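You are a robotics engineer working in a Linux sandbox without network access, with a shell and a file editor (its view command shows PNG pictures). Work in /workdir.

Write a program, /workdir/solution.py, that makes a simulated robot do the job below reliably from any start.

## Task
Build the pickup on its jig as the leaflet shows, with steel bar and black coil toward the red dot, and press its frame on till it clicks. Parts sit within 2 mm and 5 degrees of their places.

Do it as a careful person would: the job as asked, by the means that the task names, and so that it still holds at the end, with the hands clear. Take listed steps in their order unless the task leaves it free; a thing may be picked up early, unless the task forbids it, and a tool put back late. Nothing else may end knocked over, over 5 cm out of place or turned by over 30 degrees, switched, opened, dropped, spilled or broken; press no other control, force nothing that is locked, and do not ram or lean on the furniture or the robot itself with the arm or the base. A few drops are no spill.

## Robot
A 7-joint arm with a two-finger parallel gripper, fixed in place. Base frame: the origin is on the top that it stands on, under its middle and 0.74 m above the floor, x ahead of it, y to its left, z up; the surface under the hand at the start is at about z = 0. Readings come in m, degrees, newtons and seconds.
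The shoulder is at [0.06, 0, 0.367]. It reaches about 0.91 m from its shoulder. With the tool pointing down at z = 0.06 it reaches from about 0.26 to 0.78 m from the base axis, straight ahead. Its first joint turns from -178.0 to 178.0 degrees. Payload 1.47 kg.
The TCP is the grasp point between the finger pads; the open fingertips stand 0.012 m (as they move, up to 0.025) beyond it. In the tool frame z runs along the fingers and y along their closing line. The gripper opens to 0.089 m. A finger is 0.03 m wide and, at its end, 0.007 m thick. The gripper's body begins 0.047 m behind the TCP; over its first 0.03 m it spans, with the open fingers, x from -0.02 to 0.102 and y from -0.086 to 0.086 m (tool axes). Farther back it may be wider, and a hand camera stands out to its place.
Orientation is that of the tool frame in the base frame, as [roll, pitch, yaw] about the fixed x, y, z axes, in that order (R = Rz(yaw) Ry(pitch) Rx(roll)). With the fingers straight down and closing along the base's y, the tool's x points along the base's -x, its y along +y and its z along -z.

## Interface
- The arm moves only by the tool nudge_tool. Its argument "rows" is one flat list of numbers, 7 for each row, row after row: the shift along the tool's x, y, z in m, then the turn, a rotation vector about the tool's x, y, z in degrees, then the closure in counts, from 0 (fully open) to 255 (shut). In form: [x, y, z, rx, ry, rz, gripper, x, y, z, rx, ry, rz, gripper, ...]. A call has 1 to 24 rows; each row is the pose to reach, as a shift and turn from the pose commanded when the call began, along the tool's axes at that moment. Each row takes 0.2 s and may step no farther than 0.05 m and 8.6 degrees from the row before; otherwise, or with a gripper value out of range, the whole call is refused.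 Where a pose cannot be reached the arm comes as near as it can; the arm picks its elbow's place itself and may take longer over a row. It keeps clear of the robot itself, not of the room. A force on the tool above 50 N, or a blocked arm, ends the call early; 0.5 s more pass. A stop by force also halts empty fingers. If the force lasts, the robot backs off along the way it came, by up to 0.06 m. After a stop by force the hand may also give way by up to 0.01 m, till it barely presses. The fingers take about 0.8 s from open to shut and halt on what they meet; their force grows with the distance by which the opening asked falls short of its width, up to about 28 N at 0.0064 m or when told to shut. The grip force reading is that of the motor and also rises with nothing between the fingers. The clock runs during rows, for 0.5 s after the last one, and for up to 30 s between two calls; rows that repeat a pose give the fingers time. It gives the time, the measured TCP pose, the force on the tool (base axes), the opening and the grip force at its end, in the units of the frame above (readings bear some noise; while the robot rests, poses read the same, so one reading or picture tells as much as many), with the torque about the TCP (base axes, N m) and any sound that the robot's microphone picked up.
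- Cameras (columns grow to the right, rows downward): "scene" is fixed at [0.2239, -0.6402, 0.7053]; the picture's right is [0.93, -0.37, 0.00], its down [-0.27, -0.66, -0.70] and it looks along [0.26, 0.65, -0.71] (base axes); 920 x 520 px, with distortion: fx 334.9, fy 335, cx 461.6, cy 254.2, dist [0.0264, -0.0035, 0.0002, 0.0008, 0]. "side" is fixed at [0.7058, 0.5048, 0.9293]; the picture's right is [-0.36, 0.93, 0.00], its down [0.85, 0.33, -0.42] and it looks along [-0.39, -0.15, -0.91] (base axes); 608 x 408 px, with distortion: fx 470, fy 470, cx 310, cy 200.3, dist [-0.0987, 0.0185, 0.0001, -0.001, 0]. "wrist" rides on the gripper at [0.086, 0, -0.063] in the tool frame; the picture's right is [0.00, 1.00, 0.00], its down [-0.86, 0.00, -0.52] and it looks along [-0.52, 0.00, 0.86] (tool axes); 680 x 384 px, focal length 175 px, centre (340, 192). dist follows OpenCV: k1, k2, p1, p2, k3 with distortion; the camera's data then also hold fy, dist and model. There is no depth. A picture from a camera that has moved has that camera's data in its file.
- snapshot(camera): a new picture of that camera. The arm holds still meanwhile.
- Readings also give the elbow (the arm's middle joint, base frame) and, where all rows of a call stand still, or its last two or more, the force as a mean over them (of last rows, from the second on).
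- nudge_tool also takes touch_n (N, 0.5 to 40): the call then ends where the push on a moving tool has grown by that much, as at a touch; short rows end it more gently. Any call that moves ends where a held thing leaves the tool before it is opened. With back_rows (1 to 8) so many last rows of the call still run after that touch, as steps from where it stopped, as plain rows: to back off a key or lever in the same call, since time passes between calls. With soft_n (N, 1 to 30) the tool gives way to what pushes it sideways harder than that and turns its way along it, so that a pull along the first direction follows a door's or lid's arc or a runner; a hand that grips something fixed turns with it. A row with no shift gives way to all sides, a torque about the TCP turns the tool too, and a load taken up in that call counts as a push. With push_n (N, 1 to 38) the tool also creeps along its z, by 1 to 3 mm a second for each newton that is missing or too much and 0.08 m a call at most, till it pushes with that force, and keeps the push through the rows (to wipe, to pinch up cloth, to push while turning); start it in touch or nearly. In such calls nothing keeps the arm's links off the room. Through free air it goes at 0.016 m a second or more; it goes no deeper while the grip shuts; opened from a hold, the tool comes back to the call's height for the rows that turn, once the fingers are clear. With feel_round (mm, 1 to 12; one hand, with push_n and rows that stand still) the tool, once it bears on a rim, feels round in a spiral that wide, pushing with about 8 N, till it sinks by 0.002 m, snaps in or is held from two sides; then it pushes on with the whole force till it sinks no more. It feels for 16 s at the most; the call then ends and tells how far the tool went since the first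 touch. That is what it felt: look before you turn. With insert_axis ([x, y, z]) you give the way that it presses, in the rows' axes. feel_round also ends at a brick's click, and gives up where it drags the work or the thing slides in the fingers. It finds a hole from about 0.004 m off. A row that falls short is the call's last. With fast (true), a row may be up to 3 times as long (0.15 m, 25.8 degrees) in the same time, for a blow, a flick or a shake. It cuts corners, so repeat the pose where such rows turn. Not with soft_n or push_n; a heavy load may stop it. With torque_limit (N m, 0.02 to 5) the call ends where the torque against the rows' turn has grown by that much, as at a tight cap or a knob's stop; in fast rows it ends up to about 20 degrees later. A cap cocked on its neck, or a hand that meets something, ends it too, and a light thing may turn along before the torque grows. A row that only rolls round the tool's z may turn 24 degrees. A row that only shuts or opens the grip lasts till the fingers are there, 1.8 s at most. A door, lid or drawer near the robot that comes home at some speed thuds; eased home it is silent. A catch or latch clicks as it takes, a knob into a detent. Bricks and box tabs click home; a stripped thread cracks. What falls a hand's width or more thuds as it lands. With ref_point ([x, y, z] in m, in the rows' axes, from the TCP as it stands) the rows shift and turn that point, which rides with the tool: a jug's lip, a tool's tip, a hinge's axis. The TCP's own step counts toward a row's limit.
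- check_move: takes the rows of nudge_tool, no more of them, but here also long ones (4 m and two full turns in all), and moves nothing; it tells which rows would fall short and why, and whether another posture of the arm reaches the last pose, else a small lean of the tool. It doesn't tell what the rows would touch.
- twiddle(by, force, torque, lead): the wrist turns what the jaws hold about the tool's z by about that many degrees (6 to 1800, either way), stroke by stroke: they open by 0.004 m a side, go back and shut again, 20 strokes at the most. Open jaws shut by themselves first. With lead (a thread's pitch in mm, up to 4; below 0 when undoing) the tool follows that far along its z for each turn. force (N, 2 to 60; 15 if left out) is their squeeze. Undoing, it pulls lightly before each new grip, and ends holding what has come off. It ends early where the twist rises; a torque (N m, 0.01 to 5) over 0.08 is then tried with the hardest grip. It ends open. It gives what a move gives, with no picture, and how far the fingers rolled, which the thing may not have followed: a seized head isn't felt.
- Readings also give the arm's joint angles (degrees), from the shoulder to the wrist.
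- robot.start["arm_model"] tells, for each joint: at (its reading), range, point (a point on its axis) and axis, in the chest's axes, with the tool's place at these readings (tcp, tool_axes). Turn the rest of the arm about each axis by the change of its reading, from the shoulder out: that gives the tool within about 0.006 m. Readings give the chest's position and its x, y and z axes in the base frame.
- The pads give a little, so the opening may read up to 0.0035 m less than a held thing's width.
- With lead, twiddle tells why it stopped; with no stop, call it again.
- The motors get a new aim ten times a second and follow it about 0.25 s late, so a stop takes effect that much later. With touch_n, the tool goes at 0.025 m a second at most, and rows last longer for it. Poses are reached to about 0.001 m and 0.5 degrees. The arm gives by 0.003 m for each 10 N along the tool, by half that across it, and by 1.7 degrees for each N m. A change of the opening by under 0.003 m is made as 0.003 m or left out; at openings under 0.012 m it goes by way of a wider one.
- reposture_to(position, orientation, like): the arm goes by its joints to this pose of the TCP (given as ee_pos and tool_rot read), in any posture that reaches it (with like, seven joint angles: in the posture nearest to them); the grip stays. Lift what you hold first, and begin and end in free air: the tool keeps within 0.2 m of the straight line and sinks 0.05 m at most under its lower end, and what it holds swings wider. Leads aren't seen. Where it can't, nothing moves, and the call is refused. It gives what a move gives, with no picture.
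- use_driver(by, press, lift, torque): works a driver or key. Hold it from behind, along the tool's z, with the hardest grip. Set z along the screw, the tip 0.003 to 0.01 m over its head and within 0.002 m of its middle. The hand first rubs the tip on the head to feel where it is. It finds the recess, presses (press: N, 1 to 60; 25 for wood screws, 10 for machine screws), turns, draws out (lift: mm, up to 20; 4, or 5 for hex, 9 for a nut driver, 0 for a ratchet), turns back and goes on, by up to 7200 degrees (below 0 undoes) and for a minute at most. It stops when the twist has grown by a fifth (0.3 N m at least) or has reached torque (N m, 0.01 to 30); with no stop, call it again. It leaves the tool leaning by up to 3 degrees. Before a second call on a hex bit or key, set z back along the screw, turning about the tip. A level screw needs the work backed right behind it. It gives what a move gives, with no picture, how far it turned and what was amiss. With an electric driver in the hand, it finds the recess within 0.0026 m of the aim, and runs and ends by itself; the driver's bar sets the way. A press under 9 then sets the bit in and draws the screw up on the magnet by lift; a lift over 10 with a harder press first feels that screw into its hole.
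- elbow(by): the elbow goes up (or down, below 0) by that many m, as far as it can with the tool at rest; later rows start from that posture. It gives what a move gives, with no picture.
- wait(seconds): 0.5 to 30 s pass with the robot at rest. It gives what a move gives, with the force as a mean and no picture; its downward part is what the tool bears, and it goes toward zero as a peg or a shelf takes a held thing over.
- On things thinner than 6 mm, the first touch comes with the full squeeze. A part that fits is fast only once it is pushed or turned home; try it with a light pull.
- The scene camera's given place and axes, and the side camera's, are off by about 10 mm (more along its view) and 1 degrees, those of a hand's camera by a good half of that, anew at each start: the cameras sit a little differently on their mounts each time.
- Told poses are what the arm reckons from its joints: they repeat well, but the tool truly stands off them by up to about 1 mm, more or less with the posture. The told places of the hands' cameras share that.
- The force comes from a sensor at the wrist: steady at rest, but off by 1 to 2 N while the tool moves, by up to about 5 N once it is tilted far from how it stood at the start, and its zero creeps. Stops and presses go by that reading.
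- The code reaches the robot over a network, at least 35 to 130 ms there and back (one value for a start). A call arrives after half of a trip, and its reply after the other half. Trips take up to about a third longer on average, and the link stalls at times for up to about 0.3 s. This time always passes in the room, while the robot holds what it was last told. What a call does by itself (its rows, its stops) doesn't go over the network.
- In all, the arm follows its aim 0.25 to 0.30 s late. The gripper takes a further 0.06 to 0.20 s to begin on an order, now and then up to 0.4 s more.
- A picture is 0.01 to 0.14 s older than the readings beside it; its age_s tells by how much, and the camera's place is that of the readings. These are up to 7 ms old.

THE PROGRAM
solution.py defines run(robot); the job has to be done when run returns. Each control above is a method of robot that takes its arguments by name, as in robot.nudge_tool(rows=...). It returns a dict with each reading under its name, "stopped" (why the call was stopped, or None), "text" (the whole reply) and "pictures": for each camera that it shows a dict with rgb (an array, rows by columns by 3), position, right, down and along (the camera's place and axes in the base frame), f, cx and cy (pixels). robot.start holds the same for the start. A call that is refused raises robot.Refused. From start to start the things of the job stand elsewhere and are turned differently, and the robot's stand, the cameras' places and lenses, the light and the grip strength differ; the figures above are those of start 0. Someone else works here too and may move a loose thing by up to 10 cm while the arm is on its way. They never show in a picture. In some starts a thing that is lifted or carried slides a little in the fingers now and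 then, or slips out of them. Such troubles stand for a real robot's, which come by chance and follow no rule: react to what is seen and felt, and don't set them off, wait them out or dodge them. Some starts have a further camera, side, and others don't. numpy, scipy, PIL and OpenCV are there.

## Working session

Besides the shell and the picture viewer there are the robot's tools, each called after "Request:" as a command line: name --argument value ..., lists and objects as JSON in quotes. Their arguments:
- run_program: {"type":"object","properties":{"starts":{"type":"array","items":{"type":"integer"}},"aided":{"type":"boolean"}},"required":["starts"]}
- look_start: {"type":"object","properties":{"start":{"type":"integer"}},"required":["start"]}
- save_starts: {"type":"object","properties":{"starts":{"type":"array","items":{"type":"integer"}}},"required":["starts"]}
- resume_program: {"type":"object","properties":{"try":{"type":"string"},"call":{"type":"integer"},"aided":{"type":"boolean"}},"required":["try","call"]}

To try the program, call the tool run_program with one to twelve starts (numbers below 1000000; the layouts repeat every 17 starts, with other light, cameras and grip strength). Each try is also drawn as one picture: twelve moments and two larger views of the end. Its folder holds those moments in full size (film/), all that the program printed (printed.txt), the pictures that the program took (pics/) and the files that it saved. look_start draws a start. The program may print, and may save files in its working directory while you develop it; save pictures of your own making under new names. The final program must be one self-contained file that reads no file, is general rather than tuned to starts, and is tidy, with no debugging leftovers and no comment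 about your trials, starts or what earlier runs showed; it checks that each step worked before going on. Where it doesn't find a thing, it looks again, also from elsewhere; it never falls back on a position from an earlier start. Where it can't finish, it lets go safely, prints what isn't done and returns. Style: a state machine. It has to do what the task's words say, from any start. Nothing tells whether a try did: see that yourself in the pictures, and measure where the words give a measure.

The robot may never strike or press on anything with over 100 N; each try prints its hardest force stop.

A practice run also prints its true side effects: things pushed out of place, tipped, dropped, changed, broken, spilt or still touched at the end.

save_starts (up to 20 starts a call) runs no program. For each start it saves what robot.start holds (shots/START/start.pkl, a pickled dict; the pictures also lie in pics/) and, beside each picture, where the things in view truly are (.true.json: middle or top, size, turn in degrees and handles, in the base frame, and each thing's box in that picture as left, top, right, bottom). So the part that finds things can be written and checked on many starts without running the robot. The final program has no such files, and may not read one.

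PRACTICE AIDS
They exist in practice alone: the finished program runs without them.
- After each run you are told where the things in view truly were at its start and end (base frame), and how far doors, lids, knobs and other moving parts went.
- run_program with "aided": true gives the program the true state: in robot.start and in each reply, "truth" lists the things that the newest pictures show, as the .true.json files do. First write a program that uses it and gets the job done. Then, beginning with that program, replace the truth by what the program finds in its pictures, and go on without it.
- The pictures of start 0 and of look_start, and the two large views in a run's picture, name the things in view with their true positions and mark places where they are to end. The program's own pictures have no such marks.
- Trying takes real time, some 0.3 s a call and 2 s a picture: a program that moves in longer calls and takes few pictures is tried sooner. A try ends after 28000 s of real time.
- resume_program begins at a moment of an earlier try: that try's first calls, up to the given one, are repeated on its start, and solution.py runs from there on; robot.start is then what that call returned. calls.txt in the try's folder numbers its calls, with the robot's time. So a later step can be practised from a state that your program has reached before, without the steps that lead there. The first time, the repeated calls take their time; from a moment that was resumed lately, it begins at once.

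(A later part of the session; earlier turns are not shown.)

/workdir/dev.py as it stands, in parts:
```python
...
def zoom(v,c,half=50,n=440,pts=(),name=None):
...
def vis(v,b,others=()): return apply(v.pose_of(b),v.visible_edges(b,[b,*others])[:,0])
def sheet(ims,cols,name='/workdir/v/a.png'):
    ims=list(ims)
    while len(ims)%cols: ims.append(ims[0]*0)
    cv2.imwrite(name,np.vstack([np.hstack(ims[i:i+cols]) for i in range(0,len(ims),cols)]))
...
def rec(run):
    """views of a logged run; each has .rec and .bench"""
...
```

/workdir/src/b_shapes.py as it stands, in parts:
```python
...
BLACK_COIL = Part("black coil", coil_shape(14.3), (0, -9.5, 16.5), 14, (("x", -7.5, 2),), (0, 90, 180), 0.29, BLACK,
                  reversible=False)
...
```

```bash
cd /workdir && cat runs/040_start13/log.txt | cut -c1-220 | grep -v -e presence -e share | sed -n 1,200p
```

```text
[0.0s c0 v0] look_out  q [  71  -26  -63  132  -26   63 -157]
   unwind [  71  -26  -63  132  -26   63 -157] 
   unwound [  0 -53   0 152   0  56   0] 0.0
[8.1s c6 v1] calibrate baseplate q [  0 -53   0 152   0  56   0]
   unwind [ 15 -63 -72 165 -66  68 -46] 
   unwound [-16 -21   0 123   0  79 -62] 0.0
[72.7s c59 v13] survey baseplate q [ -39   24  -13  114    8   43 -101]
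   found baseplate:[-69, -181, 0, -2, 0, -35] magnet:[97, 130, 0, -3, 0, 94] spacer:[214, -108, 6, -2, 1, -98] steel bar:[-179, -56, 12, 12, 11, 53] cream coil:[74, -116, 0, 2, 0, 162] black coil:[238, 19, 9, 91, 0, 77] 
[72.7s c59 v13] inspect baseplate q [ -39   24  -13  114    8   43 -101]
   examine 0.79 [ -68.5 -180.2    0.5    0.3    0.4  -34.8]
   plan baseplate (True, 42, 4.0, array([  0. ,   0. ,  27.1, 180. ,   0. ,   0. ]), 'tilt', 0)
[100.9s c72 v16] take baseplate q [-33  10 -31 160  25  12 112]
   gap 42.0 [-0.3  0.2  0. ]
[124.9s c90 v17] approach baseplate q [-47  19 -13 156  37   6 -16]
[124.9s c90 v17] insert baseplate q [-47  19 -13 156  37   6 -16]
   DROP baseplate [-29.4 -77.1  39.6  -0.2  -0.2 -14.7]
!! Setback in 'insert': DROP baseplate
[129.8s c94 v17] recover baseplate q [-21  17 -15 152  20  12  -5]
[134.3s c97 v17] survey baseplate q [-14   2 -26 154   2  24   8]
   unwind [ 18  12 -46 149  22  24  90] 
   unwound [-53 -21   1 123   0  78  84] 0.0
   found baseplate:[-36, -80, 0, 2, 0, 165] magnet:[97, 129, 0, 4, 0, -85] spacer:[214, -108, 6, -4, 0, 81] steel bar:[-179, -56, 13, -13, -10, -126] cream coil:[74, -115, 1, -1, 0, 163] black coil:[237, 19, 9, 92, 0, 76
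[195.9s c148 v29] inspect baseplate q [ -19   28  -34  113   22   45 -111]
   unwind [  6  18 -47 154  43  19 -22] 
   unwound [-45 -21   0 123   0  79  75] 1.0
   examine 0.78 [-35.9 -79.6   0.   -0.7  -0.3 164.3]
   FORCED no plan
[229.0s c165 v32] loosen baseplate q [-44   8  -1 160   2  11  74]
   drag (array([   0.1,   -0.3,   35.7, -179.7,   -0.7,   90. ]), array([ 11.7, -43.5,   0. ]))
   stop stopped in row 15: the force on the tool changed by as much  [ 269.  -245.5   36.2] [-0.2  0.4 -0.1]
     dragged [0.4 0.1 0.1] [0.  0.9 1.9]
[257.1s c184 v32] inspect baseplate q [-51  14  -5 155   6  11  90]
   examine 0.8 [ -23.5 -119.     0.1    0.4   -0.7  163.2]
   plan baseplate (True, 42, 4.0, array([  0. ,   0. ,  27.1, 180. ,   0. ,   0. ]), 'tilt', 0)
[271.8s c196 v35] take baseplate q [-72  11   9 156  -7  13 -76]
   gap 42.0 [-0.1  0.6  0. ]
[297.4s c216 v36] approach baseplate q [-61  20   3 154  -8   7  12]
[297.4s c216 v36] insert baseplate q [-61  20   3 154  -8   7  12]
   in hand 1.16 [-1.3  0.1  0.8] [ 0.2  0.3 -0.3] base [ 0. -0.  0.]
   insert [-0.3  0.9 -0.9] [-2.8  2.6  1.7] 42.0
[317.8s c233 v37] check baseplate q [-48  13  11 151  -8  16  15]
   seated? baseplate True [ 0.4  0.6 -0.   0.9  0.1 -0.2]
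[321.5s c238 v39] inspect magnet q [-49   7  11 163 -10  10  12]
   examine 0.61 [ 97.1 129.   -0.5   0.1   0.2  94.4]
   plan magnet (True, 10, 4.0, array([  0. ,   0. ,  27.3, 180. ,   0. ,   0. ]), 'tilt', 0)
[336.7s c250 v42] take magnet q [ -65   42   41  116  -44   39 -115]
   gap 9.9 [-0.3  0.5  0.1]
[360.2s c264 v43] approach magnet q [-19  34  -3 122   4  23 105]
   stop stopped in row 5: the held thing left the tool; the commande [ 475.1 -189.6   87.3] [-0.6  0.4  0.2]
!! Setback in 'approach': stopped in row 5: the held thing left the tool; the commanded pose is now the measured one
[361.5s c265 v43] recover magnet q [-23  24  -1 132   2  24  90]
[365.8s c268 v43] survey magnet q [-23  17  -2 132   1  31  90]
   unwind [  6 -46 -64 167 -55  53 -54] 
   unwound [-16 -22  -1 123   0  78 -61] 0.0
   found magnet:[112, 130, 5, 92, 0, -91] spacer:[214, -108, 6, -3, 1, -99] steel bar:[-178, -56, 12, -12, -10, -126] cream coil:[74, -115, 0, 0, 0, 162] black coil:[238, 19, 10, 91, 0, 76] face plate:[170, -90, 16, 0, 1
[425.4s c317 v55] inspect magnet q [ -39   24  -13  114    8   43 -102]
   examine 0.79 [106.1 129.5   5.4  90.7   0.   88.9]
   plan magnet (array([  25. , -210. ,    3.3,   38. ,    0. ,   -0. ]), np.float64(58.0), 4.5, array([  -0. ,   22.6,    9.7, -180. ,  -54. ,  -90. ]), 'tilt', 36)
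[463.2s c337 v60] take magnet q [ -32   30    8  122   -9   28 -136]
   gap 58.0 [-0.7  0.4  0.5]
[491.0s c357 v61] relay magnet q [-19  62 -14  72  22  85   6]
   stop stopped in row 11: the force on the tool changed by as much  [ 229.  -372.2   26.4] [-0.9  0.6  0.3]
[502.9s c363 v61] inspect magnet q [ -6  36 -44 142  38  14  54]
   unwind [ -6  36 -44 142  38  14  54] 
   unwound [-59 -21   0 123   0  78  81] 1.0
   examine 0.7 [  24.2 -210.    -0.1    0.4   -0.2   -0.1]
   plan magnet (True, 10, 4.0, array([  0. ,   0. ,  27.3, 180. ,   0. ,   0. ]), 'tilt', 0)
[527.2s c379 v64] take magnet q [-100   24   26  138  -27   23  -91]
   gap 10.4 [-0.9  0.8  0.3]
[553.6s c400 v65] approach magnet q [-78  27   9 139 -16  15 -10]
[558.1s c404 v66] insert magnet q [-56   6  20 162  -9  13  17]
   in hand 1.07 [-0.2  0.2 -0.6] [ 0.1  0.6 -0.1] base [ 0.4  0.6 -0.1]
   insert [-0.5 -0.1 -0.1] [-2.7  1.6  6.7] 9.9
[579.8s c422 v67] check magnet q [-60  11  21 152 -14  17  20]
   seated? magnet False [ 0.7 -0.4  1.4  0.3  0.6  0.2]
[583.5s c427 v69] inspect magnet q [-62   5  24 163 -10  12  11]
   seated? magnet True [ 0.  -0.1 -0.   1.6  0.2  0.2]
[597.9s c439 v72] inspect spacer q [ -83   21   40  144  -36   23 -131]
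   unwind [ -83   21   40  144  -36   23 -131] 
   unwound [ -34  -22  -16  123   -6   79 -148] 1.0
   unwind [-12  47 -42 107  46  44 -19] 
   unwound [-51 -21   0 123   0  78  89] 0.0
   examine 0.75 [ 214.  -107.8    5.9    2.    -0.   -98.7]
   plan spacer (True, 58, 4.0, array([ -0. ,  12. ,  22.9, 180. ,   0. ,  90. ]), 'tilt', 0)
[631.8s c461 v75] take spacer q [-51  40   0 103   0  37  89]
   gap 58.0 [-0.6  0.8  0.6]
[654.6s c478 v76] approach spacer q [-64  48  15  98 -19  37  15]
[660.2s c482 v77] insert spacer q [-89  18  41 150 -36  20 -61]
   in hand 1.44 [0.1 0.1 0.4] [ 1.4 -0.   0. ] base [ 0.4  0.3 -0.1]
   insert [-0.  -0.3 -0.8] [-1.6  1.5  3.4] 58.0
[681.8s c500 v78] check spacer q [-79  18  41 148 -35  22 -51]
   unwind [-79  18  41 148 -35  22 -51] 
   unwound [-43 -21  -1 123  -1  78 -84] 0.0
   seated? spacer True [ 0.5 -0.3 -0.8  1.3  0.   0.2]
[694.5s c511 v80] inspect steel bar q [-40  11  -4 153   2  16 -86]
   examine 0.36 [-178.4  -55.6   10.1  -16.7   -7.9 -125.6]
   plan steel bar (array([  25., -210.,    0.,    0.,    0.,  180.]), 7.5, 4.5, array([  9.4,  -0. ,  29.7, 180. ,  12. , 180. ]), 'tilt', 26)
[707.0s c523 v83] take steel bar q [ -48    2   -8  166   16   30 -170]
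   gap 7.6 [-0.3  0.7  0.3]
[733.7s c544 v84] relay steel bar q [-50  12   5 162 -14  33 -41]
   stop stopped in row 6: the held thing left the tool; the commande [ 199.8 -260.8   67.4] [-0.6  0.6  0. ]
!! Setback in 'relay': stopped in row 6: the held thing left the tool; the commanded pose is now the measured one
[735.4s c545 v84] recover steel bar q [-54  16  -4 148 -11  33 -29]
[740.3s c548 v84] survey steel bar q [-54   4  -4 149 -10  45 -31]
   found steel bar:[-115, -93, 9, 103, 8, 60] cream coil:[73, -115, 1, 3, 0, 162] black coil:[237, 19, 10, 93, 1, 76] face plate:[170, -90, 16, 0, 0, 0] frame:[-100, 140, 4, 1, 4, 60]
[795.7s c594 v96] inspect steel bar q [  -8   33  -47  112   32   49 -118]
   unwind [  -8   10  -46  162   35   13 -168] 
   unwound [ -18   -9  -35  108    3   95 -151] 1.0
   examine 0.56 [-115.1  -93.6    8.9  100.     7.4   59.6]
   plan steel bar (array([  25. , -210. ,    5.1,   37.3,    0. ,    0. ]), np.float64(58.0), 4.5, array([ -0. ,  23.8,   6.8, 180. ,  54. ,  90. ]), 'tilt', 46)
[837.3s c617 v101] take steel bar q [-32   1 -22 171   5   8  41]
   gap 58.0 [-0.1  0.5  0.8]
[867.9s c638 v102] relay steel bar q [ -54   35   -5  128   10   64 -170]
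   stop stopped in row 11: the force on the tool changed by as much  [ 230.4 -370.    25.1] [-0.4  0.7  0.2]
[879.4s c644 v102] inspect steel bar q [-24  28 -34 144  -8  10 -91]
   examine 0.78 [  23.8 -207.7   -0.8   -0.7    0.2   -4.6]
   plan steel bar (True, 58, 4.0, array([ -0. , -12. ,  22.9, 180. ,   0. ,  90. ]), 'tilt', 0)
[894.2s c656 v105] take steel bar q [-14  27 -44 141  46  26  22]
   unwind [-14  27 -44 141  46  26  22] 
   unwound [-65 -21   0 123   0  78  74] 0.0
   gap 58.0 [-0.5  0.8  0.5]
[926.4s c680 v106] approach steel bar q [-65  27   0 140   1  13  74]
[934.8s c685 v107] insert steel bar q [-96  18  41 150 -35  20 -68]
   in hand 1.54 [ 0.1  0.  -0.9] [-0.5  0.1  0. ] base [ 0.5  0.1 -0.2]
   stop stopped in row 15: the force on the tool changed by as much  [ 336.2 -230.2   58.8] [-0.5  0.9  1.7]
   insert [-0.2 -0.2  0.5] [-0.5  0.9  1.7] 58.0
[955.3s c702 v108] check steel bar q [-89  17  43 150 -33  21 -61]
   unwind [-89  17  43 150 -33  21 -61] 
   unwound [-46 -21  -2 123  -1  79 -87] 0.0
   seated? steel bar True [ 0.1 -0.7 -0.9  0.7 -0.2  0.1]
[968.0s c713 v110] inspect cream coil q [-43  11  -4 153   3  16 -90]
   examine 0.84 [  73.8 -114.5    0.3   -0.8   -0.2  162.4]
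   plan cream coil (True, 64, 4.0, array([ -0. ,   7. ,  22.3, 180. ,   0. ,  90. ]), 'tilt', 0)
[982.9s c725 v113] take cream coil q [-17  25 -29 136  30  24  48]
   gap 63.6 [-0.2  0.4  0.7]
[1007.5s c745 v114] approach cream coil q [-20  34 -29 132  44  23  67]
[1015.0s c749 v115] insert cream coil q [-44  13   2 151  -2  16 -85]
   in hand 1.53 [ 0.4  0.1 -0. ] [ 0.3 -0.2  0.1] base [ 0.5 -0.3 -0.2]
   insert [ 0.1 -0.3 -0.1] [-1.5  1.3  5. ] 63.6
[1035.8s c767 v116] check cream coil q [-38  11   3 150  -3  19 -77]
   seated? cream coil True [ 0.3  0.  -0.3  1.2  0.1 -0. ]
[1040.6s c773 v118] inspect black coil q [-45   9   0 153   1  18 -85]
   examine 0.73 [237.8  18.6   8.6  90.6  -0.7  76.7]
   plan black coil (array([  25. , -135. ,    5.6,   37.2,    0. ,   90. ]), np.float64(64.6), 4.5, array([  0. ,  19.2,  10.3,  90. , -90. ,   0. ]), 'tilt', 0)
[1072.1s c794 v123] take black coil q [-42  45   5  94  -5  42 -94]
   gap 63.6 [-0.1  0.7  0.4]
[1092.3s c805 v124] relay black coil q [-25  52 -16  91  20  40   8]
   stop stopped in row 8: the held thing left the tool; the commande [ 371.  -342.4   67.4] [-0.4  0.7  0.3]
!! Setback in 'relay': stopped in row 8: the held thing left the tool; the commanded pose is now the measured one
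[1095.0s c806 v124] recover black coil q [   6   39  -45  135  138   23 -110]
[1100.8s c810 v124] survey black coil q [   8   25  -47  137  126   13 -104]
   unwind [   8   25  -47  137  126   13 -104] 
   unwound [-35 -21  -1 123   0  78   0] 0.0
   unwind [  3 -43 -61 167 -51  50 -57] 
   unwound [-16 -21  -1 123   0  78 -62] 0.0
   found black coil:[176, -39, 16, 93, 0, -115] face plate:[169, -90, 16, -1, 1, 1] frame:[-100, 140, 4, 1, 5, 60]
[1169.0s c865 v136] inspect black coil q [ -38   24  -13  113    8   43 -102]
   unwind [  4  49 -50 112  54  46 122] 
   unwound [-41 -21  -1 123   0  78 -42] 0.0
   examine 0.36 [176.3 -39.1  16.3 -93.7   0.   64.5]
   plan black coil (array([  25. , -135. ,    5.6,  -37.2,    0. ,  -90. ]), np.float64(64.6), 4.5, array([ -0. , -25.4,   7.4, -90. , -90. ,   0. ]), 'tilt', 4)
[1205.3s c888 v141] take black coil q [-40  35  -2 113   3  32 -45]
   gap 56.4 [0.5 0.3 3.1]
!! Setback in 'take': the fingers aren't holding the black coil
[1229.4s c905 v142] recover black coil q [ -58   40   14  115  -27   25 -133]
[1234.3s c908 v142] survey black coil q [ -62   28   20  118  -20   34 -138]
   found black coil:[176, -39, 16, 92, 1, -114] face plate:[170, -90, 17, 1, 0, 1] frame:[-100, 140, 4, -1, -4, -121]
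[1292.5s c956 v154] inspect black coil q [ -16   29  -38  113   24   46 -113]
   unwind [  0  49 -47 109  50  46 -15] 
   unwound [-43 -21  -1 123   0  78  96] 1.0
   examine 0.39 [176.2 -40.   16.4 -93.   -0.4  64.4]
   plan black coil (array([  25. , -135. ,    5.6,  -37.2,    0. ,  -90. ]), np.float64(64.6), 4.5, array([ -0. , -25.4,   7.4, -90. , -90. ,   0. ]), 'tilt', 3)
[1333.9s c982 v159] take black coil q [-67  38  25 112 -27  36 -24]
   gap 56.0 [-0.1  0.7  2.5]
!! Setback in 'take': the fingers aren't holding the black coil
[1360.5s c1001 v160] recover black coil q [ -81   48   38  113  -54   35 -116]
[1365.2s c1004 v160] survey black coil q [ -88   38   48  116  -45   42 -122]
   unwind [ -88   38   48  116  -45   42 -122] 
   unwound [-36 -22  -1 123   0  78   0] 1.0
   unwind [  2 -42 -60 167 -50  50 -57] 
   unwound [-16 -21  -1 123   0  79 -61] 0.0
   found black coil:[177, -39, 16, 88, 0, -116] face plate:[170, -90, 16, 0, 1, 0] frame:[-100, 140, 4, 1, 6, 61]
[1434.5s c1059 v172] inspect black coil q [ -38   24  -13  114    8   43 -101]
   unwind [  4  49 -50 112  54  46 122] 
   unwound [-41 -21  -2 123  -1  79 -42] 0.0
   examine 0.38 [177.5 -39.2  16.1 -93.3   0.1  65.2]
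   plan black coil (array([  25. , -135. ,    5.6,  -37.2,    0. ,  -90. ]), np.float64(64.6), 4.5, array([ -0. , -25.4,   7.4, -90. , -90. ,   0. ]), 'tilt', 3)
[1473.0s c1084 v177] take black coil q [-40  35  -3 113   3  32 -44]
   gap 55.6 [-0.1  1.2  3. ]
!! Setback in 'take': the fingers aren't holding the black coil
[1498.3s c1102 v178] recover black coil q [ -58   40   14  116  -26   24 -133]
[1503.0s c1105 v178] survey black coil q [ -62   28   20  118  -20   34 -138]
   found black coil:[178, -39, 16, 90, 1, -113] face plate:[170, -90, 16, 0, -1, -1] frame:[-100, 140, 4, 1, 4, 60]
[1561.3s c1150 v190] inspect black coil q [ -16   29  -38  113   24   46 -113]
   unwind [ -1  49 -46 109  50  45 -15] 
   unwound [-43 -21  -1 123   0  79  96] 1.0
   examine 0.39 [178.2 -39.   16.2 -93.2   0.3  66.6]
   plan black coil (array([  25. , -135. ,    5.6,  -37.2,    0. ,  -90. ]), np.float64(64.6), 4.5, array([ -0. , -25.4,   7.4, -90. , -90. ,   0. ]), 'tilt', 3)
[1601.9s c1175 v195] take black coil q [-66  38  24 112 -26  35 -25]
   gap 53.2 [-0.2  1.1  5.3]
```

```bash
cd /workdir && cat dev.py t10.py; ls runs/040_start13 runs/040_start13/* | head -50
```

```text
"""dev helpers: load the sources as one namespace, load recorded views"""
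import glob,pickle,os,sys
for _f in sorted(glob.glob('/workdir/src/[a-z]_*.py')): exec(compile(open(_f).read(),_f,'exec'))
np.set_printoptions(precision=2,suppress=True,linewidth=170)
NAMES=dict(baseplate='brass baseplate',magnet='bar magnet',frame='nickel pickup frame',plate='walnut face plate',spacer='maple spacer',black='black coil',keeper='steel keeper bar',cream='cream coil')
DS=sorted(glob.glob('/workdir/runs/00[789]_*'),key=lambda d:int(d.split('start')[1])%17)
def cam_pose(p):
    T=np.eye(4); T[:3,:3]=Rotation.from_matrix(np.array([p['right'],p['down'],p['along']]).T).as_matrix(); T[:3,3]=np.array(p['position'])*1000; return T
def load(f,mount=None):
    d=pickle.load(open(f,'rb')); p=d['pic']
    v=View(p,cam_pose(p)@inv(View.MOUNT),View.MOUNT if mount is None else mount,d['read'].get('finger_gap',0.0888)*1000); v.name=f.split('/')[-1][:-4]; v.read=d['read']; return v
def zoom(v,c,half=50,n=440,pts=(),name=None):
    C=v.camera; a=np.array(c)-C[:3,3]; d=norm(a); a/=d
    r=unit(C[:3,0]-a*(a@C[:3,0])); dn=np.cross(a,r)
    U,V=np.meshgrid(np.linspace(-half,half,n),np.linspace(-half,half,n))
    im=sample(v.rgb,v.project(C[:3,3]+a*d+U[...,None]*r+V[...,None]*dn),cv2.INTER_CUBIC)[...,::-1].copy()
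    for P,col in zip(pts,[(255,0,255),(255,255,0),(0,255,0),(0,0,255)]*4):
        Q=P-C[:3,3]; q=(np.c_[Q@r,Q@dn]/(Q@a)[:,None]*d+half)/(2*half)*(n-1)
        for x in q:
            if abs(x).max()<5000: cv2.circle(im,(int(x[0]*16),int(x[1]*16)),14,col,-1,cv2.LINE_AA,4)
    cv2.putText(im,name or getattr(v,'name',''),(5,15),0,0.5,(0,255,255),1)
    return im
def vis(v,b,others=()): return apply(v.pose_of(b),v.visible_edges(b,[b,*others])[:,0])
def sheet(ims,cols,name='/workdir/v/a.png'):
    ims=list(ims)
    while len(ims)%cols: ims.append(ims[0]*0)
    cv2.imwrite(name,np.vstack([np.hstack(ims[i:i+cols]) for i in range(0,len(ims),cols)]))
def ortho(v,T,z,x0,x1,y0,y1,S=10):
    X,Y=np.meshgrid(np.arange(x0,x1,1/S),np.arange(y1,y0,-1/S))
    return sample(v.rgb,v.project(apply(T,np.stack([X,Y,0*X+z],-1))),cv2.INTER_CUBIC)[...,::-1].copy()
def eul(T): return Rotation.from_matrix(T[:3,:3]).as_euler('xyz',degrees=True)
def p6(T): return np.r_[T[:3,3],eul(T)]
def parfit(fn,par,cases,free=None,reaches=(3,2,1.5,1.2,1.2,1.2)):
    """cases: (body,views,others). alternates pose fit and parameter fit"""
    par=dict(par); free=free or list(par)
    for reach in reaches:
        sh=fn(**par); H=np.eye(len(free))/4; g=np.zeros(len(free)); D=[]
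        for k in free:
            e=fn(**{**par,k:par[k]+1e-4}).edges
            if len(e)!=len(sh.edges): e=2*sh.edges-fn(**{**par,k:par[k]-1e-4}).edges
            D.append((e[:,0]-sh.edges[:,0])/1e-4)
        tagged=Shape(sh.size,sh.edges,sh.boxes); res=[]
        for b,V,others in cases:
            b.shape=sh
            if any(b.slack): adjust([b,*others],V,reaches=(reach,reach))
            for v in V:
                pose=v.pose_of(b); E=sh.edges
                sight=unit(apply(inv(pose),v.camera[:3,3])-E[:,0])
                P=apply(pose,E[:,0]); ok=((E[:,2:]@sight[...,None]).max((1,2))>0.12)&v.shows(P,[b,*others])
                if not ok.any(): continue
                P=P[ok]; n,off,c=v.find_edges(P,E[ok,1]@pose[:3,:3].T,reach)
                Jm=np.array([((v.project(P+1e-3*d[ok]@pose[:3,:3].T)-v.project(P))*n).sum(1)/1e-3 for d in D]).T
                w=np.clip((c-3)/14,0,1)/(1+(4*off/reach)**2)/.16
                H+=Jm.T@(Jm*w[:,None]); g+=Jm.T@(w*off); res.append(off[c>8])
        for k,x in zip(free,np.linalg.solve(H,g)): par[k]+=x
    print({k:round(float(par[k]),2) for k in free},'mad',np.median(np.abs(np.concatenate(res))).round(3))
    return par
def loadd(f):
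    d=pickle.load(open(f,'rb')); v=View(dict(rgb=d['rgb'],f=d['f'],cx=d['c'][0],cy=d['c'][1]),d['told'],d['mount'],d['gap']); v.tool=d['tool']; v.name=f.split('/')[-1][:-4]
    v.bodies=[Body(Shape(s,e,Boxes(**b)),p,held=h) for e,b,s,p,h in d['bodies']]; return v
def show(files,half=60,n=440,cols=4):
    ims=[]
    for f in files:
        v=loadd(f); c=apply(v.pose_of(v.bodies[0]),(0,0,3))
        ims.append(zoom(v,c,half,n,[vis(v,b,v.bodies) for b in v.bodies]))
    sheet(ims,cols)
cal=pickle.load(open('/workdir/cal.pkl','rb'))
PN=dict(baseplate=BASEPLATE,magnet=MAGNET,frame=FRAME,plate=FACE_PLATE,spacer=SPACER,black=BLACK_COIL,keeper=KEEPER,cream=CREAM_COIL)
def truth_of(V):
    T={}
    for v in V:
        for t in v.read.get('truth',[]): T[t['name']]=t
    return T
def leaf_of(d):
    T=pickle.load(open(d+'/truth.pkl','rb')); T=T['T'] if isinstance(T,dict) else T[0]
    return T.get('leaflet')
def rec(run):
    """views of a logged run; each has .rec and .bench"""
    d=run if os.path.isdir(str(run)) else sorted(glob.glob(f'/workdir/runs/{run}*'))[0]
    out=[]
    for n,r in enumerate(pickle.load(open(d+'/rec.pkl','rb'))):
        v=View(dict(rgb=cv2.imdecode(r['png'],1),f=r['f'],cx=r['c'][0],cy=r['c'][1]),r['told'],r['mount'],r['gap']); v.rec=r; v.name=f"{n} {r['state']}"; v.bench=None
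        if r['bench']:
            q=r['bench']; b=Bench(q['frame']); b.leaflet=q['leaflet']; b.base=q['base']; b.wood=q['wood']; b.built=[STEPS[i] for i in q['built']]; b.loose={STEPS[i]:Body(STEPS[i].shape,P) for i,P in q['loose'].items()}; v.bench=b
        out.append(v)
    return out
def logged(first=23,last=999): return [f[:-8] for f in sorted(glob.glob('/workdir/runs/*/rec.pkl')) if first<=int(f.split('/')[-2][:3])<=last]
from dev import *
V=rec(sys.argv[1]); idx=eval(sys.argv[2]); half=float(sys.argv[3]) if len(sys.argv)>3 else 60
c=eval(sys.argv[4]) if len(sys.argv)>4 else (0,0,50)
sheet([zoom(V[i],apply(V[i].bench.frame,c),half,400) for i in idx],4)
runs/040_start13/calls.txt
runs/040_start13/film.png
runs/040_start13/log.txt
runs/040_start13/printed.txt
runs/040_start13/rec.pkl
runs/040_start13/solution.py

runs/040_start13:
calls.txt
film
film.png
log.txt
pics
printed.txt
rec.pkl
solution.py

runs/040_start13/film:
00_0s.png
01_46s.png
02_134s.png
03_218s.png
04_335s.png
05_514s.png
06_781s.png
07_961s.png
08_1185s.png
09_1460s.png
10_1991s.png
11_2305s.png

runs/040_start13/pics:
000_scene.json
000_scene.png
000_side.json
000_side.png
000_wrist.json
000_wrist.png
007_wrist.json
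007_wrist.png
012_wrist.json
012_wrist.png
017_wrist.json
017_wrist.png
022_wrist.json
022_wrist.png
027_wrist.json
027_wrist.png
032_wrist.json
032_wrist.png
```

```bash
cd /workdir && export OMP_NUM_THREADS=1 && cat > t16.py <<'E'
from dev import *
V=rec('040_start13')
idx=[136,137,138,139,140,141,159,177]
ims=[]
for i in idx:
    v=V[i]; b=V[141].bench.loose[BLACK_COIL] if i<=141 else v.bench.loose[BLACK_COIL]
    ims.append(zoom(v,b.centre,55,440,[vis(v,b)] if i in(137,141,177) else []))
sheet(ims,4)
E
python3 t16.py; cat runs/040_start13/log.txt | cut -c1-220 | grep -v -e presence -e share | sed -n 200,260p
```

```text
   gap 53.2 [-0.2  1.1  5.3]
!! Setback in 'take': the fingers aren't holding the black coil
[1626.7s c1193 v196] recover black coil q [ -80   49   38  112  -55   36 -117]
[1632.5s c1197 v196] survey black coil q [ -87   38   47  115  -44   43 -124]
   unwind [-85 -30  52 158  33  46 -24] 
   unwound [ -40  -21   -2  123   -1   79 -105] 0.0
   found black coil:[178, -38, 15, 90, 0, -112] face plate:[170, -90, 16, 0, 0, 0] frame:[-100, 140, 4, 1, 4, 60]
[1697.3s c1248 v208] inspect black coil q [  -8   33  -47  112   32   49 -118]
   unwind [  4  53 -53 108  57  50 -19] 
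   unwound [-44 -21  -1 123   0  78  96] 1.0
   examine 0.37 [178.4 -39.1  16.1 -93.1  -1.   67.3]
   plan black coil (array([  25. , -135. ,    5.6,  -37.2,    0. , -135. ]), np.float64(64.6), 4.5, array([  -0. ,  -28.1,    3.1, -180. ,  -78. ,   90. ]), 'tilt', 15)
[1740.0s c1274 v213] take black coil q [-66  39  25 111 -27  36 -24]
   gap 56.4 [0.1 1.5 1.6]
!! Setback in 'take': the fingers aren't holding the black coil
[1767.6s c1294 v214] recover black coil q [-73  43  28 118 -73  22 -98]
[1772.7s c1297 v214] survey black coil q [ -82   32   39  123  -58   28 -111]
   unwind [ -82   32   39  123  -58   28 -111] 
   unwound [-36 -21  -1 122   0  79   0] 1.0
   unwind [  3 -42 -61 167 -51  50 -56] 
   unwound [-16 -21   0 123   0  78 -62] 0.0
   found black coil:[179, -38, 15, 90, 0, -111] face plate:[170, -90, 16, 0, 0, 0] frame:[-100, 141, 4, 3, 5, 59]
[1845.6s c1352 v226] inspect black coil q [ -39   24  -13  114    8   43 -101]
   unwind [  3  49 -50 112  53  46 122] 
   unwound [-41 -21  -2 123   0  78 -42] 1.0
   examine 0.38 [179.5 -38.4  15.6 -93.2  -1.   68.7]
   plan black coil (array([  25. , -135. ,    5.6,  -37.2,    0. , -135. ]), np.float64(64.6), 4.5, array([  -0. ,  -28.1,    3.1, -180. ,  -78. ,   90. ]), 'tilt', 15)
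[1882.9s c1376 v231] take black coil q [-40  35  -3 112   3  33 -44]
   gap 56.8 [-0.7  0.7  2.6]
!! Setback in 'take': the fingers aren't holding the black coil
[1901.4s c1387 v232] recover black coil q [ -47   38    1  122  -40    8 -120]
[1906.1s c1390 v232] survey black coil q [ -56   25   12  126  -32   18 -129]
   found black coil:[180, -38, 15, 89, 0, -110] face plate:[170, -90, 16, 0, 0, 0] frame:[-100, 140, 4, -2, -5, -119]
[1965.7s c1438 v244] inspect black coil q [ -13   30  -42  113   27   47 -114]
   unwind [  1  51 -49 108  53  48 -16] 
   unwound [-43 -21  -1 123   0  79  96] 1.0
   examine 0.36 [179.9 -37.8  15.7 -93.4  -1.2  69.7]
   plan black coil (array([  25. , -135. ,    5.6,  -37.2,    0. , -135. ]), np.float64(64.6), 4.5, array([  -0. ,  -28.1,    3.1, -180. ,  -78. ,   90. ]), 'tilt', 15)
[2007.5s c1464 v249] take black coil q [-66  39  25 111 -26  36 -25]
   gap 56.4 [-0.3  0.8  3.6]
!! Setback in 'take': the fingers aren't holding the black coil
[2035.4s c1484 v250] recover black coil q [ -75   44   29  117  -73   22 -101]
[2040.1s c1487 v250] survey black coil q [ -83   32   40  123  -57   27 -114]
   unwind [ -83   32   40  123  -57   27 -114] 
   unwound [-35 -21  -1 123   0  79   0] 0.0
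   unwind [  3 -42 -61 167 -50  50 -57] 
   unwound [-16 -21  -1 123   0  78 -62] 1.0
   found black coil:[181, -36, 16, 90, 1, -108] face plate:[170, -90, 16, -1, 0, 0] frame:[-100, 140, 4, -2, -4, -120]
[2112.4s c1543 v262] inspect black coil q [ -38   24  -13  114    8   43 -102]
   unwind [  3  49 -50 111  54  46 122] 
   unwound [-40 -21  -2 123   0  78 -42] 1.0
   examine 0.39 [169.9 -33.3  15.6  91.5  -1.1  71.6]
   plan black coil (array([  25. , -135. ,    5.6,   37.2,    0. ,   90. ]), np.float64(64.6), 4.5, array([  0. ,  25.4,   7.4,  90. , -90. ,   0. ]), 'tilt', 0)
[2150.4s c1567 v267] take black coil q [-41  36  -1 112   1  33 -42]
   stop stopped in row 1: the force on the tool passed its limit at  [ 451.  -365.8   41.7] [0.1 0.6 1.6]
!! Setback in 'take': stopped in row 1: the force on the tool passed its limit at 50 N (the readings are from after the stop); the commanded pose is now the measured one
[2174.5s c1586 v268] recover black coil q [-32  41 -11 111  16  28   9]
[2180.4s c1590 v268] survey black coil q [-29  30 -15 113  12  38  12]
   unwind [ 10 -53 -68 166 -60  59 -51] 
   unwound [-16 -21  -1 123   0  78 -62] 1.0
   found black coil:[180, -37, 16, 89, 0, -108] face plate:[170, -90, 16, 0, 0, 0] frame:[-100, 140, 4, 1, 5, 60]
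```

View /workdir/v/a.png

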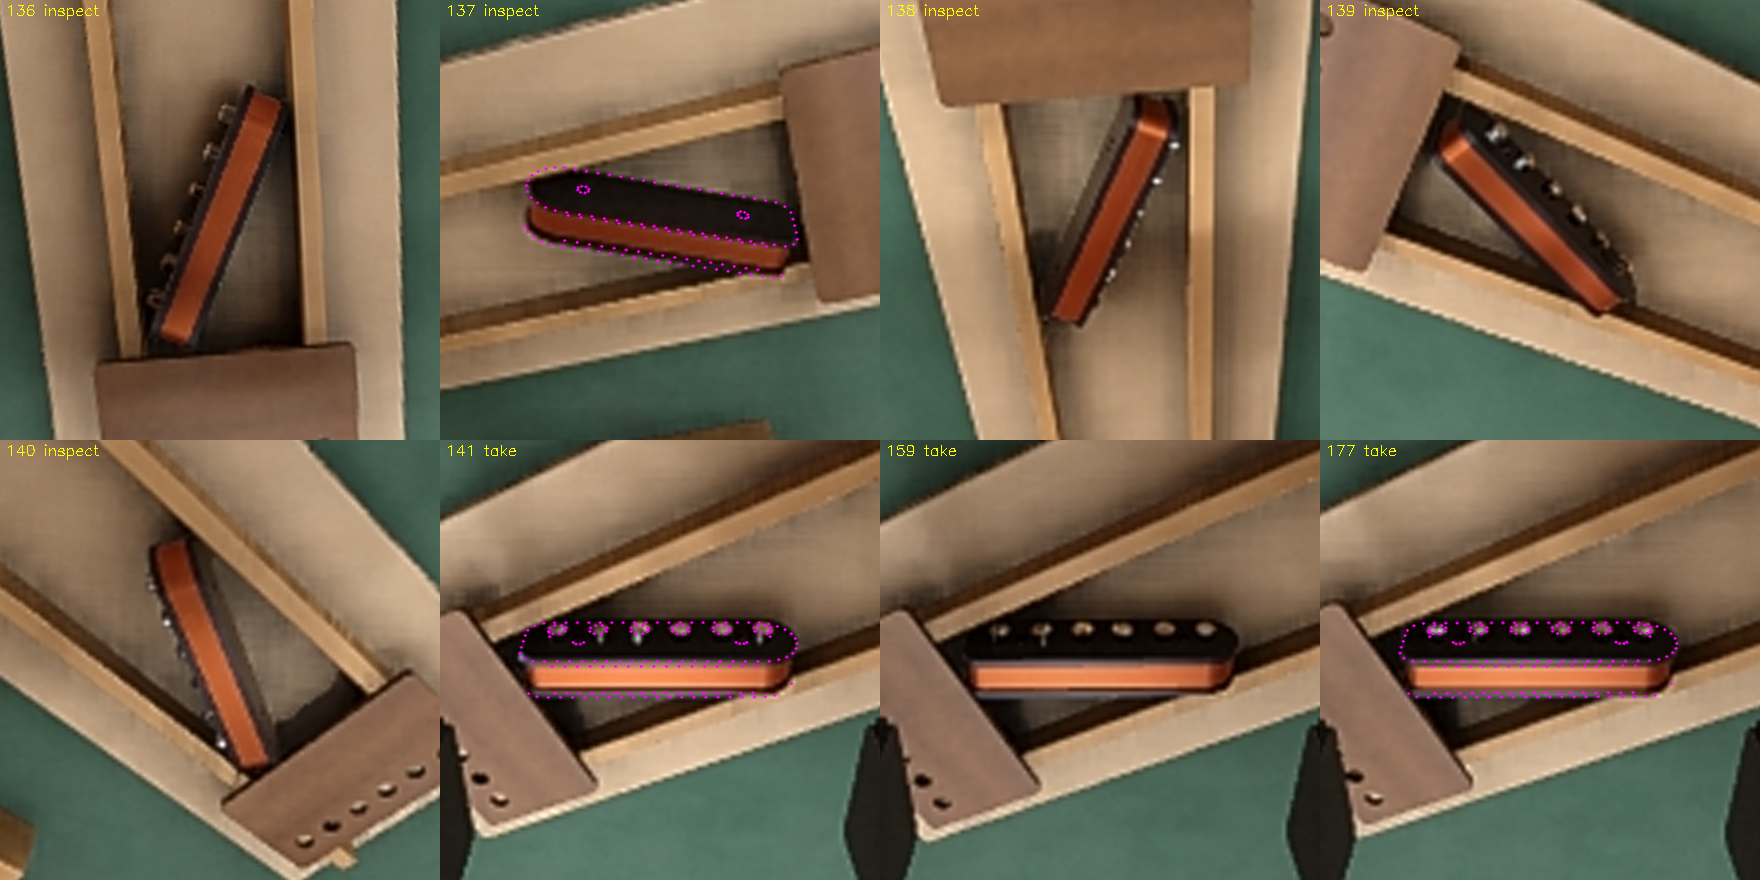

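```bash
cd /workdir && grep -n -E "^ *15(7[5-9]|8[0-7])" runs/040_start13/calls.txt | cut -c1-260; head -3 runs/040_start13/calls.txt | cut -c1-200; cat runs/040_start12/log.txt | cut -c1-200 | grep -v -e presence -e share -e unw | grep -A40 -m1 "inspect cream" | head -120
```

```text
1575:1575 2161.8 s wait
1576:1576 2162.7 s nudge_tool
1577:1577 2163.7 s wait
1578:1578 2164.5 s nudge_tool
1579:1579 2165.6 s wait
1580:1580 2166.7 s wait
1581:1581 2167.5 s nudge_tool
1582:1582 2168.6 s wait
1583:1583 2171.4 s nudge_tool
1584:1584 2172.4 s wait
1585:1585 2173.5 s wait
1586:1586 2174.5 s nudge_tool
1587:1587 2175.6 s wait
1 1.7 s nudge_tool
2 4.9 s reposture_to
3 5.9 s wait
[1311.1s c935 v137] inspect cream coil q [-37  10  29 157 -18  16 -71]
   examine 0.74 [107.4 131.4   0.2  -0.    0.  -82.2]
   plan cream coil (array([  50., -135.,   -0.,   -0.,    0.,   -0.]), 18.4, 4.5, array([  0. ,   0. ,  32.4, 180. ,   0. ,   0. ]), 'tilt', 0)
[1335.6s c952 v140] take cream coil q [ 19  29   2 124  -2  27  42]
   gap 17.9 [ 0.  -0.3  0.7]
[1354.4s c965 v141] relay cream coil q [ 31  33  -8 124  12  23  95]
   stop stopped in row 8: the held thing left the tool; the commande [477.4  40.3  85.8] [ 0.1 -0.3  0.7]
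!! Setback in 'relay': stopped in row 8: the held thing left the tool; the commanded pose is now the measured one
[1356.6s c966 v141] recover cream coil q [ 10  20  -4 139   4  21  42]
[1360.9s c969 v141] survey cream coil q [ 11  12  -5 140   2  28  44]
   found cream coil:[85, 39, 10, 83, -1, 79] black coil:[218, 16, 9, 0, -17, -172] face plate:[170, -90, 17, -1, 0, 0] frame:[-160, -19, 16, 0, -1, 13]
[1424.5s c1018 v153] inspect cream coil q [   0   21   -7  118    4   41 -100]
   examine 0.38 [  96.4   36.5    9.7   93.6    0.1 -101.1]
   plan cream coil (array([  50. , -135. ,    5.7,   38. ,    0. ,  180. ]), np.float64(64.6), 4.5, array([ -0. ,  29.7,   3.5, 180. ,  66. ,  90. ]), 'tilt', 24)
[1466.7s c1042 v158] take cream coil q [ 12  23   0 134   0  22 -48]
   gap 55.7 [-1.  -0.2  5. ]
!! Setback in 'take': the fingers aren't holding the cream coil
[1493.8s c1062 v159] recover cream coil q [ 39  36 -20 148   7 -23  29]
[1498.8s c1065 v159] survey cream coil q [ 59  19 -40 152  14  -9  20]
   found cream coil:[86, 39, 10, 84, -2, 80] black coil:[218, 16, 10, 5, 17, 7] face plate:[170, -90, 16, 0, 0, 1] frame:[-161, -19, 16, 0, 0, -167]
[1569.9s c1120 v171] inspect cream coil q [   0   21   -7  118    4   41 -100]
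   examine 0.39 [  97.5   36.5    9.7   93.8    0.2 -101. ]
   plan cream coil (array([  50. , -135. ,    5.7,   38. ,    0. ,  180. ]), np.float64(64.6), 4.5, array([ -0. ,  29.7,   3.5, 180. ,  66. ,  90. ]), 'tilt', 24)
[1608.8s c1143 v176] take cream coil q [ 12  23   0 134  -1  23 -47]
   stop stopped in row 1: the held thing left the tool; the commande [493.8  85.1  42.7] [-0.4 -0.6  1. ]
!! Setback in 'take': stopped in row 1: the held thing left the tool; the commanded pose is now the measured one
[1634.5s c1161 v177] recover cream coil q [ 38  36 -20 147   7 -22  28]
[1640.4s c1165 v177] survey cream coil q [ 59  18 -40 152  13  -8  20]
   found cream coil:[87, 40, 10, 85, 1, 79] black coil:[218, 17, 10, -6, -17, -174] face plate:[170, -90, 16, 1, -1, 1] frame:[-161, -19, 16, -1, 0, 13]
[1710.9s c1220 v189] inspect cream coil q [  0  21  -7 118   3  41 -99]
   examine 0.39 [  99.    36.9    9.6   93.9    0.1 -100.8]
   plan cream coil (array([  50. , -135. ,    5.7,   38. ,    0. ,  180. ]), np.float64(64.6), 4.5, array([ -0. ,  29.7,   3.5, 180. ,  66. ,  90. ]), 'tilt', 24)
[1751.3s c1244 v194] take cream coil q [ 12  24   0 134   0  23 -48]
   gap 53.8 [-1.9 -1.6  8.2]
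!! Setback in 'take': the fingers aren't holding the cream coil
[1776.4s c1262 v195] recover cream coil q [ 37  36 -19 147   6 -22  28]
   stop stopped in row 3: the held thing left the tool; the commande [495.3  85.6  64. ] [-0.1 -0.6  0.5]
!! Setback in 'recover': stopped in row 3: the held thing left the tool; the commanded pose is now the measured one
[1780.8s c1266 v195] recover cream coil q [ 40  31 -22 149   8 -19  26]
[1786.3s c1270 v195] survey cream coil q [ 59  18 -40 152  13  -7  20]
   found cream coil:[90, 40, 9, 86, -1, 79] black coil:[218, 17, 9, -7, -16, -173] face plate:[170, -90, 16, -1, 0, 0] frame:[-161, -19, 16, 0, -1, -166]
```

```bash
cd /workdir && cat runs/040_start14/log.txt | cut -c1-250 | grep -v -e presence -e share -e unw | tail -90
```

```text
[515.6s c398 v59] approach steel bar q [ 27  29 -20 139  36  17  14]
[521.9s c402 v60] insert steel bar q [ 11  23  -2 134   2  24 -82]
   DROP steel bar [ -0.3 -37.3  63.2   0.1   0.   -0.1]
!! Setback in 'insert': DROP steel bar
[526.3s c406 v60] recover steel bar q [ 16  26  -1 131   1  24 -74]
[530.3s c409 v60] survey steel bar q [ 16  18   0 131   0  31 -74]
   found steel bar:[0, -35, 20, -2, 0, 179] cream coil:[-127, 17, 10, -6, -18, -166] black coil:[131, 3, 16, 87, 2, -100] face plate:[169, -90, 16, 0, 0, 0] frame:[48, -147, 0, 0, 0, 129]
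[594.7s c462 v72] inspect steel bar q [  8  37  -6  91   4  52 -89]
   examine 0.61 [ -0.  -35.1  20.1  -3.3  -0.1 178.9]
   FORCED no plan
[616.1s c473 v75] loosen steel bar q [ 54  30 -33 130  35  29  73]
   drag (array([   0. ,    0. ,   31.7,  180. ,    0. , -180. ]), array([ 22.5, -39. ,   0. ]))
   stop stopped in row 16: the force on the tool changed by as much  [500.3 111.9  50.2] [-0.4 -0.1  0.7]
     dragged [ -0.6   0.6 -11.9] [0.  0.  0.1]
[643.6s c489 v75] inspect steel bar q [ 29  30 -19 127  21  26  -6]
   examine 0.07 [ 12.7 -50.7   3.8  92.5   0.4  -1.6]
!! Setback in 'inspect': the steel bar isn't where it was
[658.2s c501 v78] recover steel bar q [   1   29    6  123   -7   27 -148]
[661.6s c503 v78] survey steel bar q [   0   22    8  124   -6   34 -149]
   found steel bar:[12, -56, 2, 24, 1, 179] cream coil:[-127, 15, 11, 0, -19, -166] black coil:[127, -17, 16, 91, 1, -103] face plate:[169, -90, 16, -1, 1, 0] frame:[48, -147, 0, 1, 0, -51]
[728.4s c556 v90] inspect steel bar q [  8  37  -5  91   4  52 -89]
   examine 0.08 [ 12.4 -50.2   4.8 104.2   1.6  -1. ]
!! Setback in 'inspect': the steel bar isn't where it was
[750.0s c568 v93] recover steel bar q [ 48  29 -31 130  32  28  51]
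[753.3s c570 v93] survey steel bar q [ 53  22 -37 131  24  33  57]
   found steel bar:[12, -58, 5, 100, 0, 179] cream coil:[-127, 16, 11, -4, -18, -166] black coil:[127, -16, 15, 88, 1, -103] face plate:[170, -90, 16, 0, 0, 1] frame:[48, -147, 0, 0, 0, 129]
[818.1s c620 v105] inspect steel bar q [  27   42  -30   90   24   55 -101]
   examine 0.08 [ 12.3 -57.    3.5  86.7  -0.1 178.7]
!! Setback in 'inspect': the steel bar isn't where it was
[861.2s c645 v110] recover steel bar q [-13  29  23 128 -25  28 -30]
[864.7s c647 v110] survey steel bar q [-16  22  28 129 -19  33 -34]
   found steel bar:[58, -455, 1, -19, 1, -176] cream coil:[-128, 17, 11, -11, -19, -166] black coil:[127, -17, 15, 89, 1, -102] face plate:[170, -90, 17, 0, 0, 1] frame:[48, -147, 0, 0, 0, 129]
[922.0s c693 v122] inspect steel bar q [  30   42  -33   90   26   55 -102]
   examine 0.01 [ -20.1 -466.6    7.4   81.5    6.4   -2. ]
!! Setback in 'inspect': the steel bar isn't where it was
[953.9s c709 v125] recover steel bar q [-28  40  -2 104   2  36  49]
[957.2s c711 v125] survey steel bar q [-29  34   0 104   0  42  50]
   found steel bar:[-211, -453, 1, -18, -1, -178] cream coil:[-127, 16, 10, -1, -18, -166] black coil:[116, -14, 15, 90, 0, 76] face plate:[170, -90, 16, -1, -1, 0] frame:[48, -147, 0, -1, 0, 129]
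[1016.5s c757 v137] inspect steel bar q [  31   43  -36   90   28   56 -103]
   examine 0.32 [-207.9 -469.9   -2.3   92.9   -0.4   -0.2]
   plan steel bar None
[1041.2s c769 v140] loosen steel bar q [  9  25 -52 147  51  26  -8]
   drag None
!! Setback in 'loosen': there is no way to take the steel bar
[1041.2s c769 v140] recover steel bar q [  9  25 -52 147  51  26  -8]
[1046.3s c771 v140] survey steel bar q [ 28  18 -74 150  35  30   3]
   found steel bar:[94, -454, 1, -19, 1, -176] cream coil:[-127, 15, 10, 0, -19, -166] black coil:[127, -16, 15, 89, 0, -102] face plate:[169, -90, 16, 0, 0, 0] frame:[48, -147, 0, -1, 0, -52]
[1116.6s c826 v152] inspect steel bar q [ 10  37  -7  91   5  52 -89]
   examine 0.12 [ 105.  -467.1    5.4   81.7   -0.2   -0.1]
!! Setback in 'inspect': the steel bar isn't where it was
[1140.5s c838 v155] recover steel bar q [  4  54 -39  92  42  50  27]
[1143.8s c840 v155] survey steel bar q [  6  49 -42  93  39  54  29]
   found steel bar:[22, -454, 1, -19, 0, -180] cream coil:[-127, 15, 11, 1, -19, -166] black coil:[115, -13, 15, 90, 0, 77] face plate:[169, -90, 16, 0, 0, 0] frame:[48, -147, 0, 0, 0, 129]
[1212.0s c893 v167] inspect steel bar q [  27   41  -30   91   24   54 -100]
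   examine -0.06 [  35.8 -473.2    8.5  100.6   -4.    -0.8]
!! Setback in 'inspect': the steel bar isn't where it was
[1244.5s c909 v170] recover steel bar q [-30  35  -2 112   1  32  48]
[1247.8s c911 v170] survey steel bar q [-30  29  -2 113   1  38  48]
   found steel bar:[117, -16, 19, 96, 16, 82] cream coil:[-127, 16, 11, -5, -19, -166] black coil:None face plate:[169, -90, 17, 1, 1, 0] frame:[48, -147, 0, 0, 0, 129]
   found steel bar:[-73, -456, 0, -18, 0, 179] cream coil:[-127, 15, 11, 0, -19, -166] black coil:[127, -17, 16, 92, 0, -103] face plate:[170, -90, 16, 1, 1, 0] frame:[48, -147, 0, 0, 0, 129]
[1360.5s c991 v190] inspect steel bar q [  6  58 -14  56  13  68 -47]
   examine 0.19 [-182.8 -469.9   -1.    90.1    2.2    0.8]
!! Setback in 'inspect': the steel bar isn't where it was
[1386.2s c1002 v193] recover steel bar q [ 11  40 -47 123  50  38  48]
[1389.5s c1004 v193] survey steel bar q [ 17  34 -54 125  43  42  53]
   found steel bar:[12, -52, 4, 80, -1, -1] cream coil:[-127, 16, 10, -3, -18, -166] black coil:[127, -17, 16, 94, 2, -103] face plate:[169, -90, 16, 0, 1, 0] frame:[48, -147, 0, 1, 0, 129]
[1460.5s c1060 v205] inspect steel bar q [  8  37  -5  91   4  52 -89]
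   examine 0.12 [ 12.5 -51.    3.6  89.5  -0.3  -1.6]
   plan steel bar None
[1496.8s c1080 v210] loosen steel bar q [   4   25    8  132   -8   24 -142]
   drag (array([ 0.1, 29.4, 11.2, 90.5,  0. , -0.3]), array([ 34.4, -29. ,   0. ]))
   stop stopped in row 14: the force on the tool changed by as much  [512.8  85.3  36.2] [0.  0.2 0.3]
     dragged [ -0.6   0.3 -11.8] [-3.9  1.5  6.9]
[1532.8s c1101 v210] inspect steel bar q [ 26  35 -18 122  23  27  -8]
   examine -0.58 [ 47.3 -80.1   3.6  88.2   0.3  -0.9]
!! Setback in 'inspect': the steel bar isn't where it was
[1561.5s c1119 v215] recover steel bar q [ 34  34 -27 121  28  32  27]
[1565.8s c1121 v215] survey steel bar q [ 37  27 -31 121  23  37  31]
   found steel bar:[-211, -453, 1, -18, 0, -179] cream coil:[-127, 16, 11, -1, -18, -166] black coil:[127, -17, 16, 89, 0, -104] face plate:[169, -90, 16, 0, 1, 0] frame:[48, -148, 0, -1, 0, 129]
[1632.7s c1173 v227] inspect steel bar q [  27   41  -30   90   23   55 -100]
   examine 0.12 [-239.  -466.3    6.9   81.1   -6.7    2.3]
!! Setback in 'inspect': the steel bar isn't where it was
[1662.8s c1188 v230] recover steel bar q [-48  14  -3 151   2  15  27]
[1666.1s c1190 v230] survey steel bar q [-47   4  -4 152   0  25  28]
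   found steel bar:[12, -57, 7, 100, -4, 178] cream coil:[-127, 16, 11, -3, -19, -165] black coil:[127, -17, 15, 90, 0, -103] face plate:[169, -90, 16, 0, 1, 0] frame:[48, -148, 0, 0, 0, -51]
[1726.3s c1236 v242] inspect steel bar q [  31   43  -35   90   28   56 -103]
   examine -0.03 [ 12.2 -57.    4.7  88.   -2.7 178.1]
!! Setback in 'inspect': the steel bar isn't where it was
[1768.5s c1259 v247] finish steel bar q [-13  29  24 128 -26  27 -29]
!! Not done: the steel bar isn't in its seat; the cream coil isn't in its seat; the black coil isn't in its seat; the face plate isn't in its seat; the frame isn't in its seat; the frame hasn't clicked.
```

```bash
cd /workdir && export OMP_NUM_THREADS=1 && python3 t10.py 040_start14 "[75,76,77,105,106,107,108,109,205,206,207,208]" 50 "(12,-54,4)"
```

```text
(no output)
```

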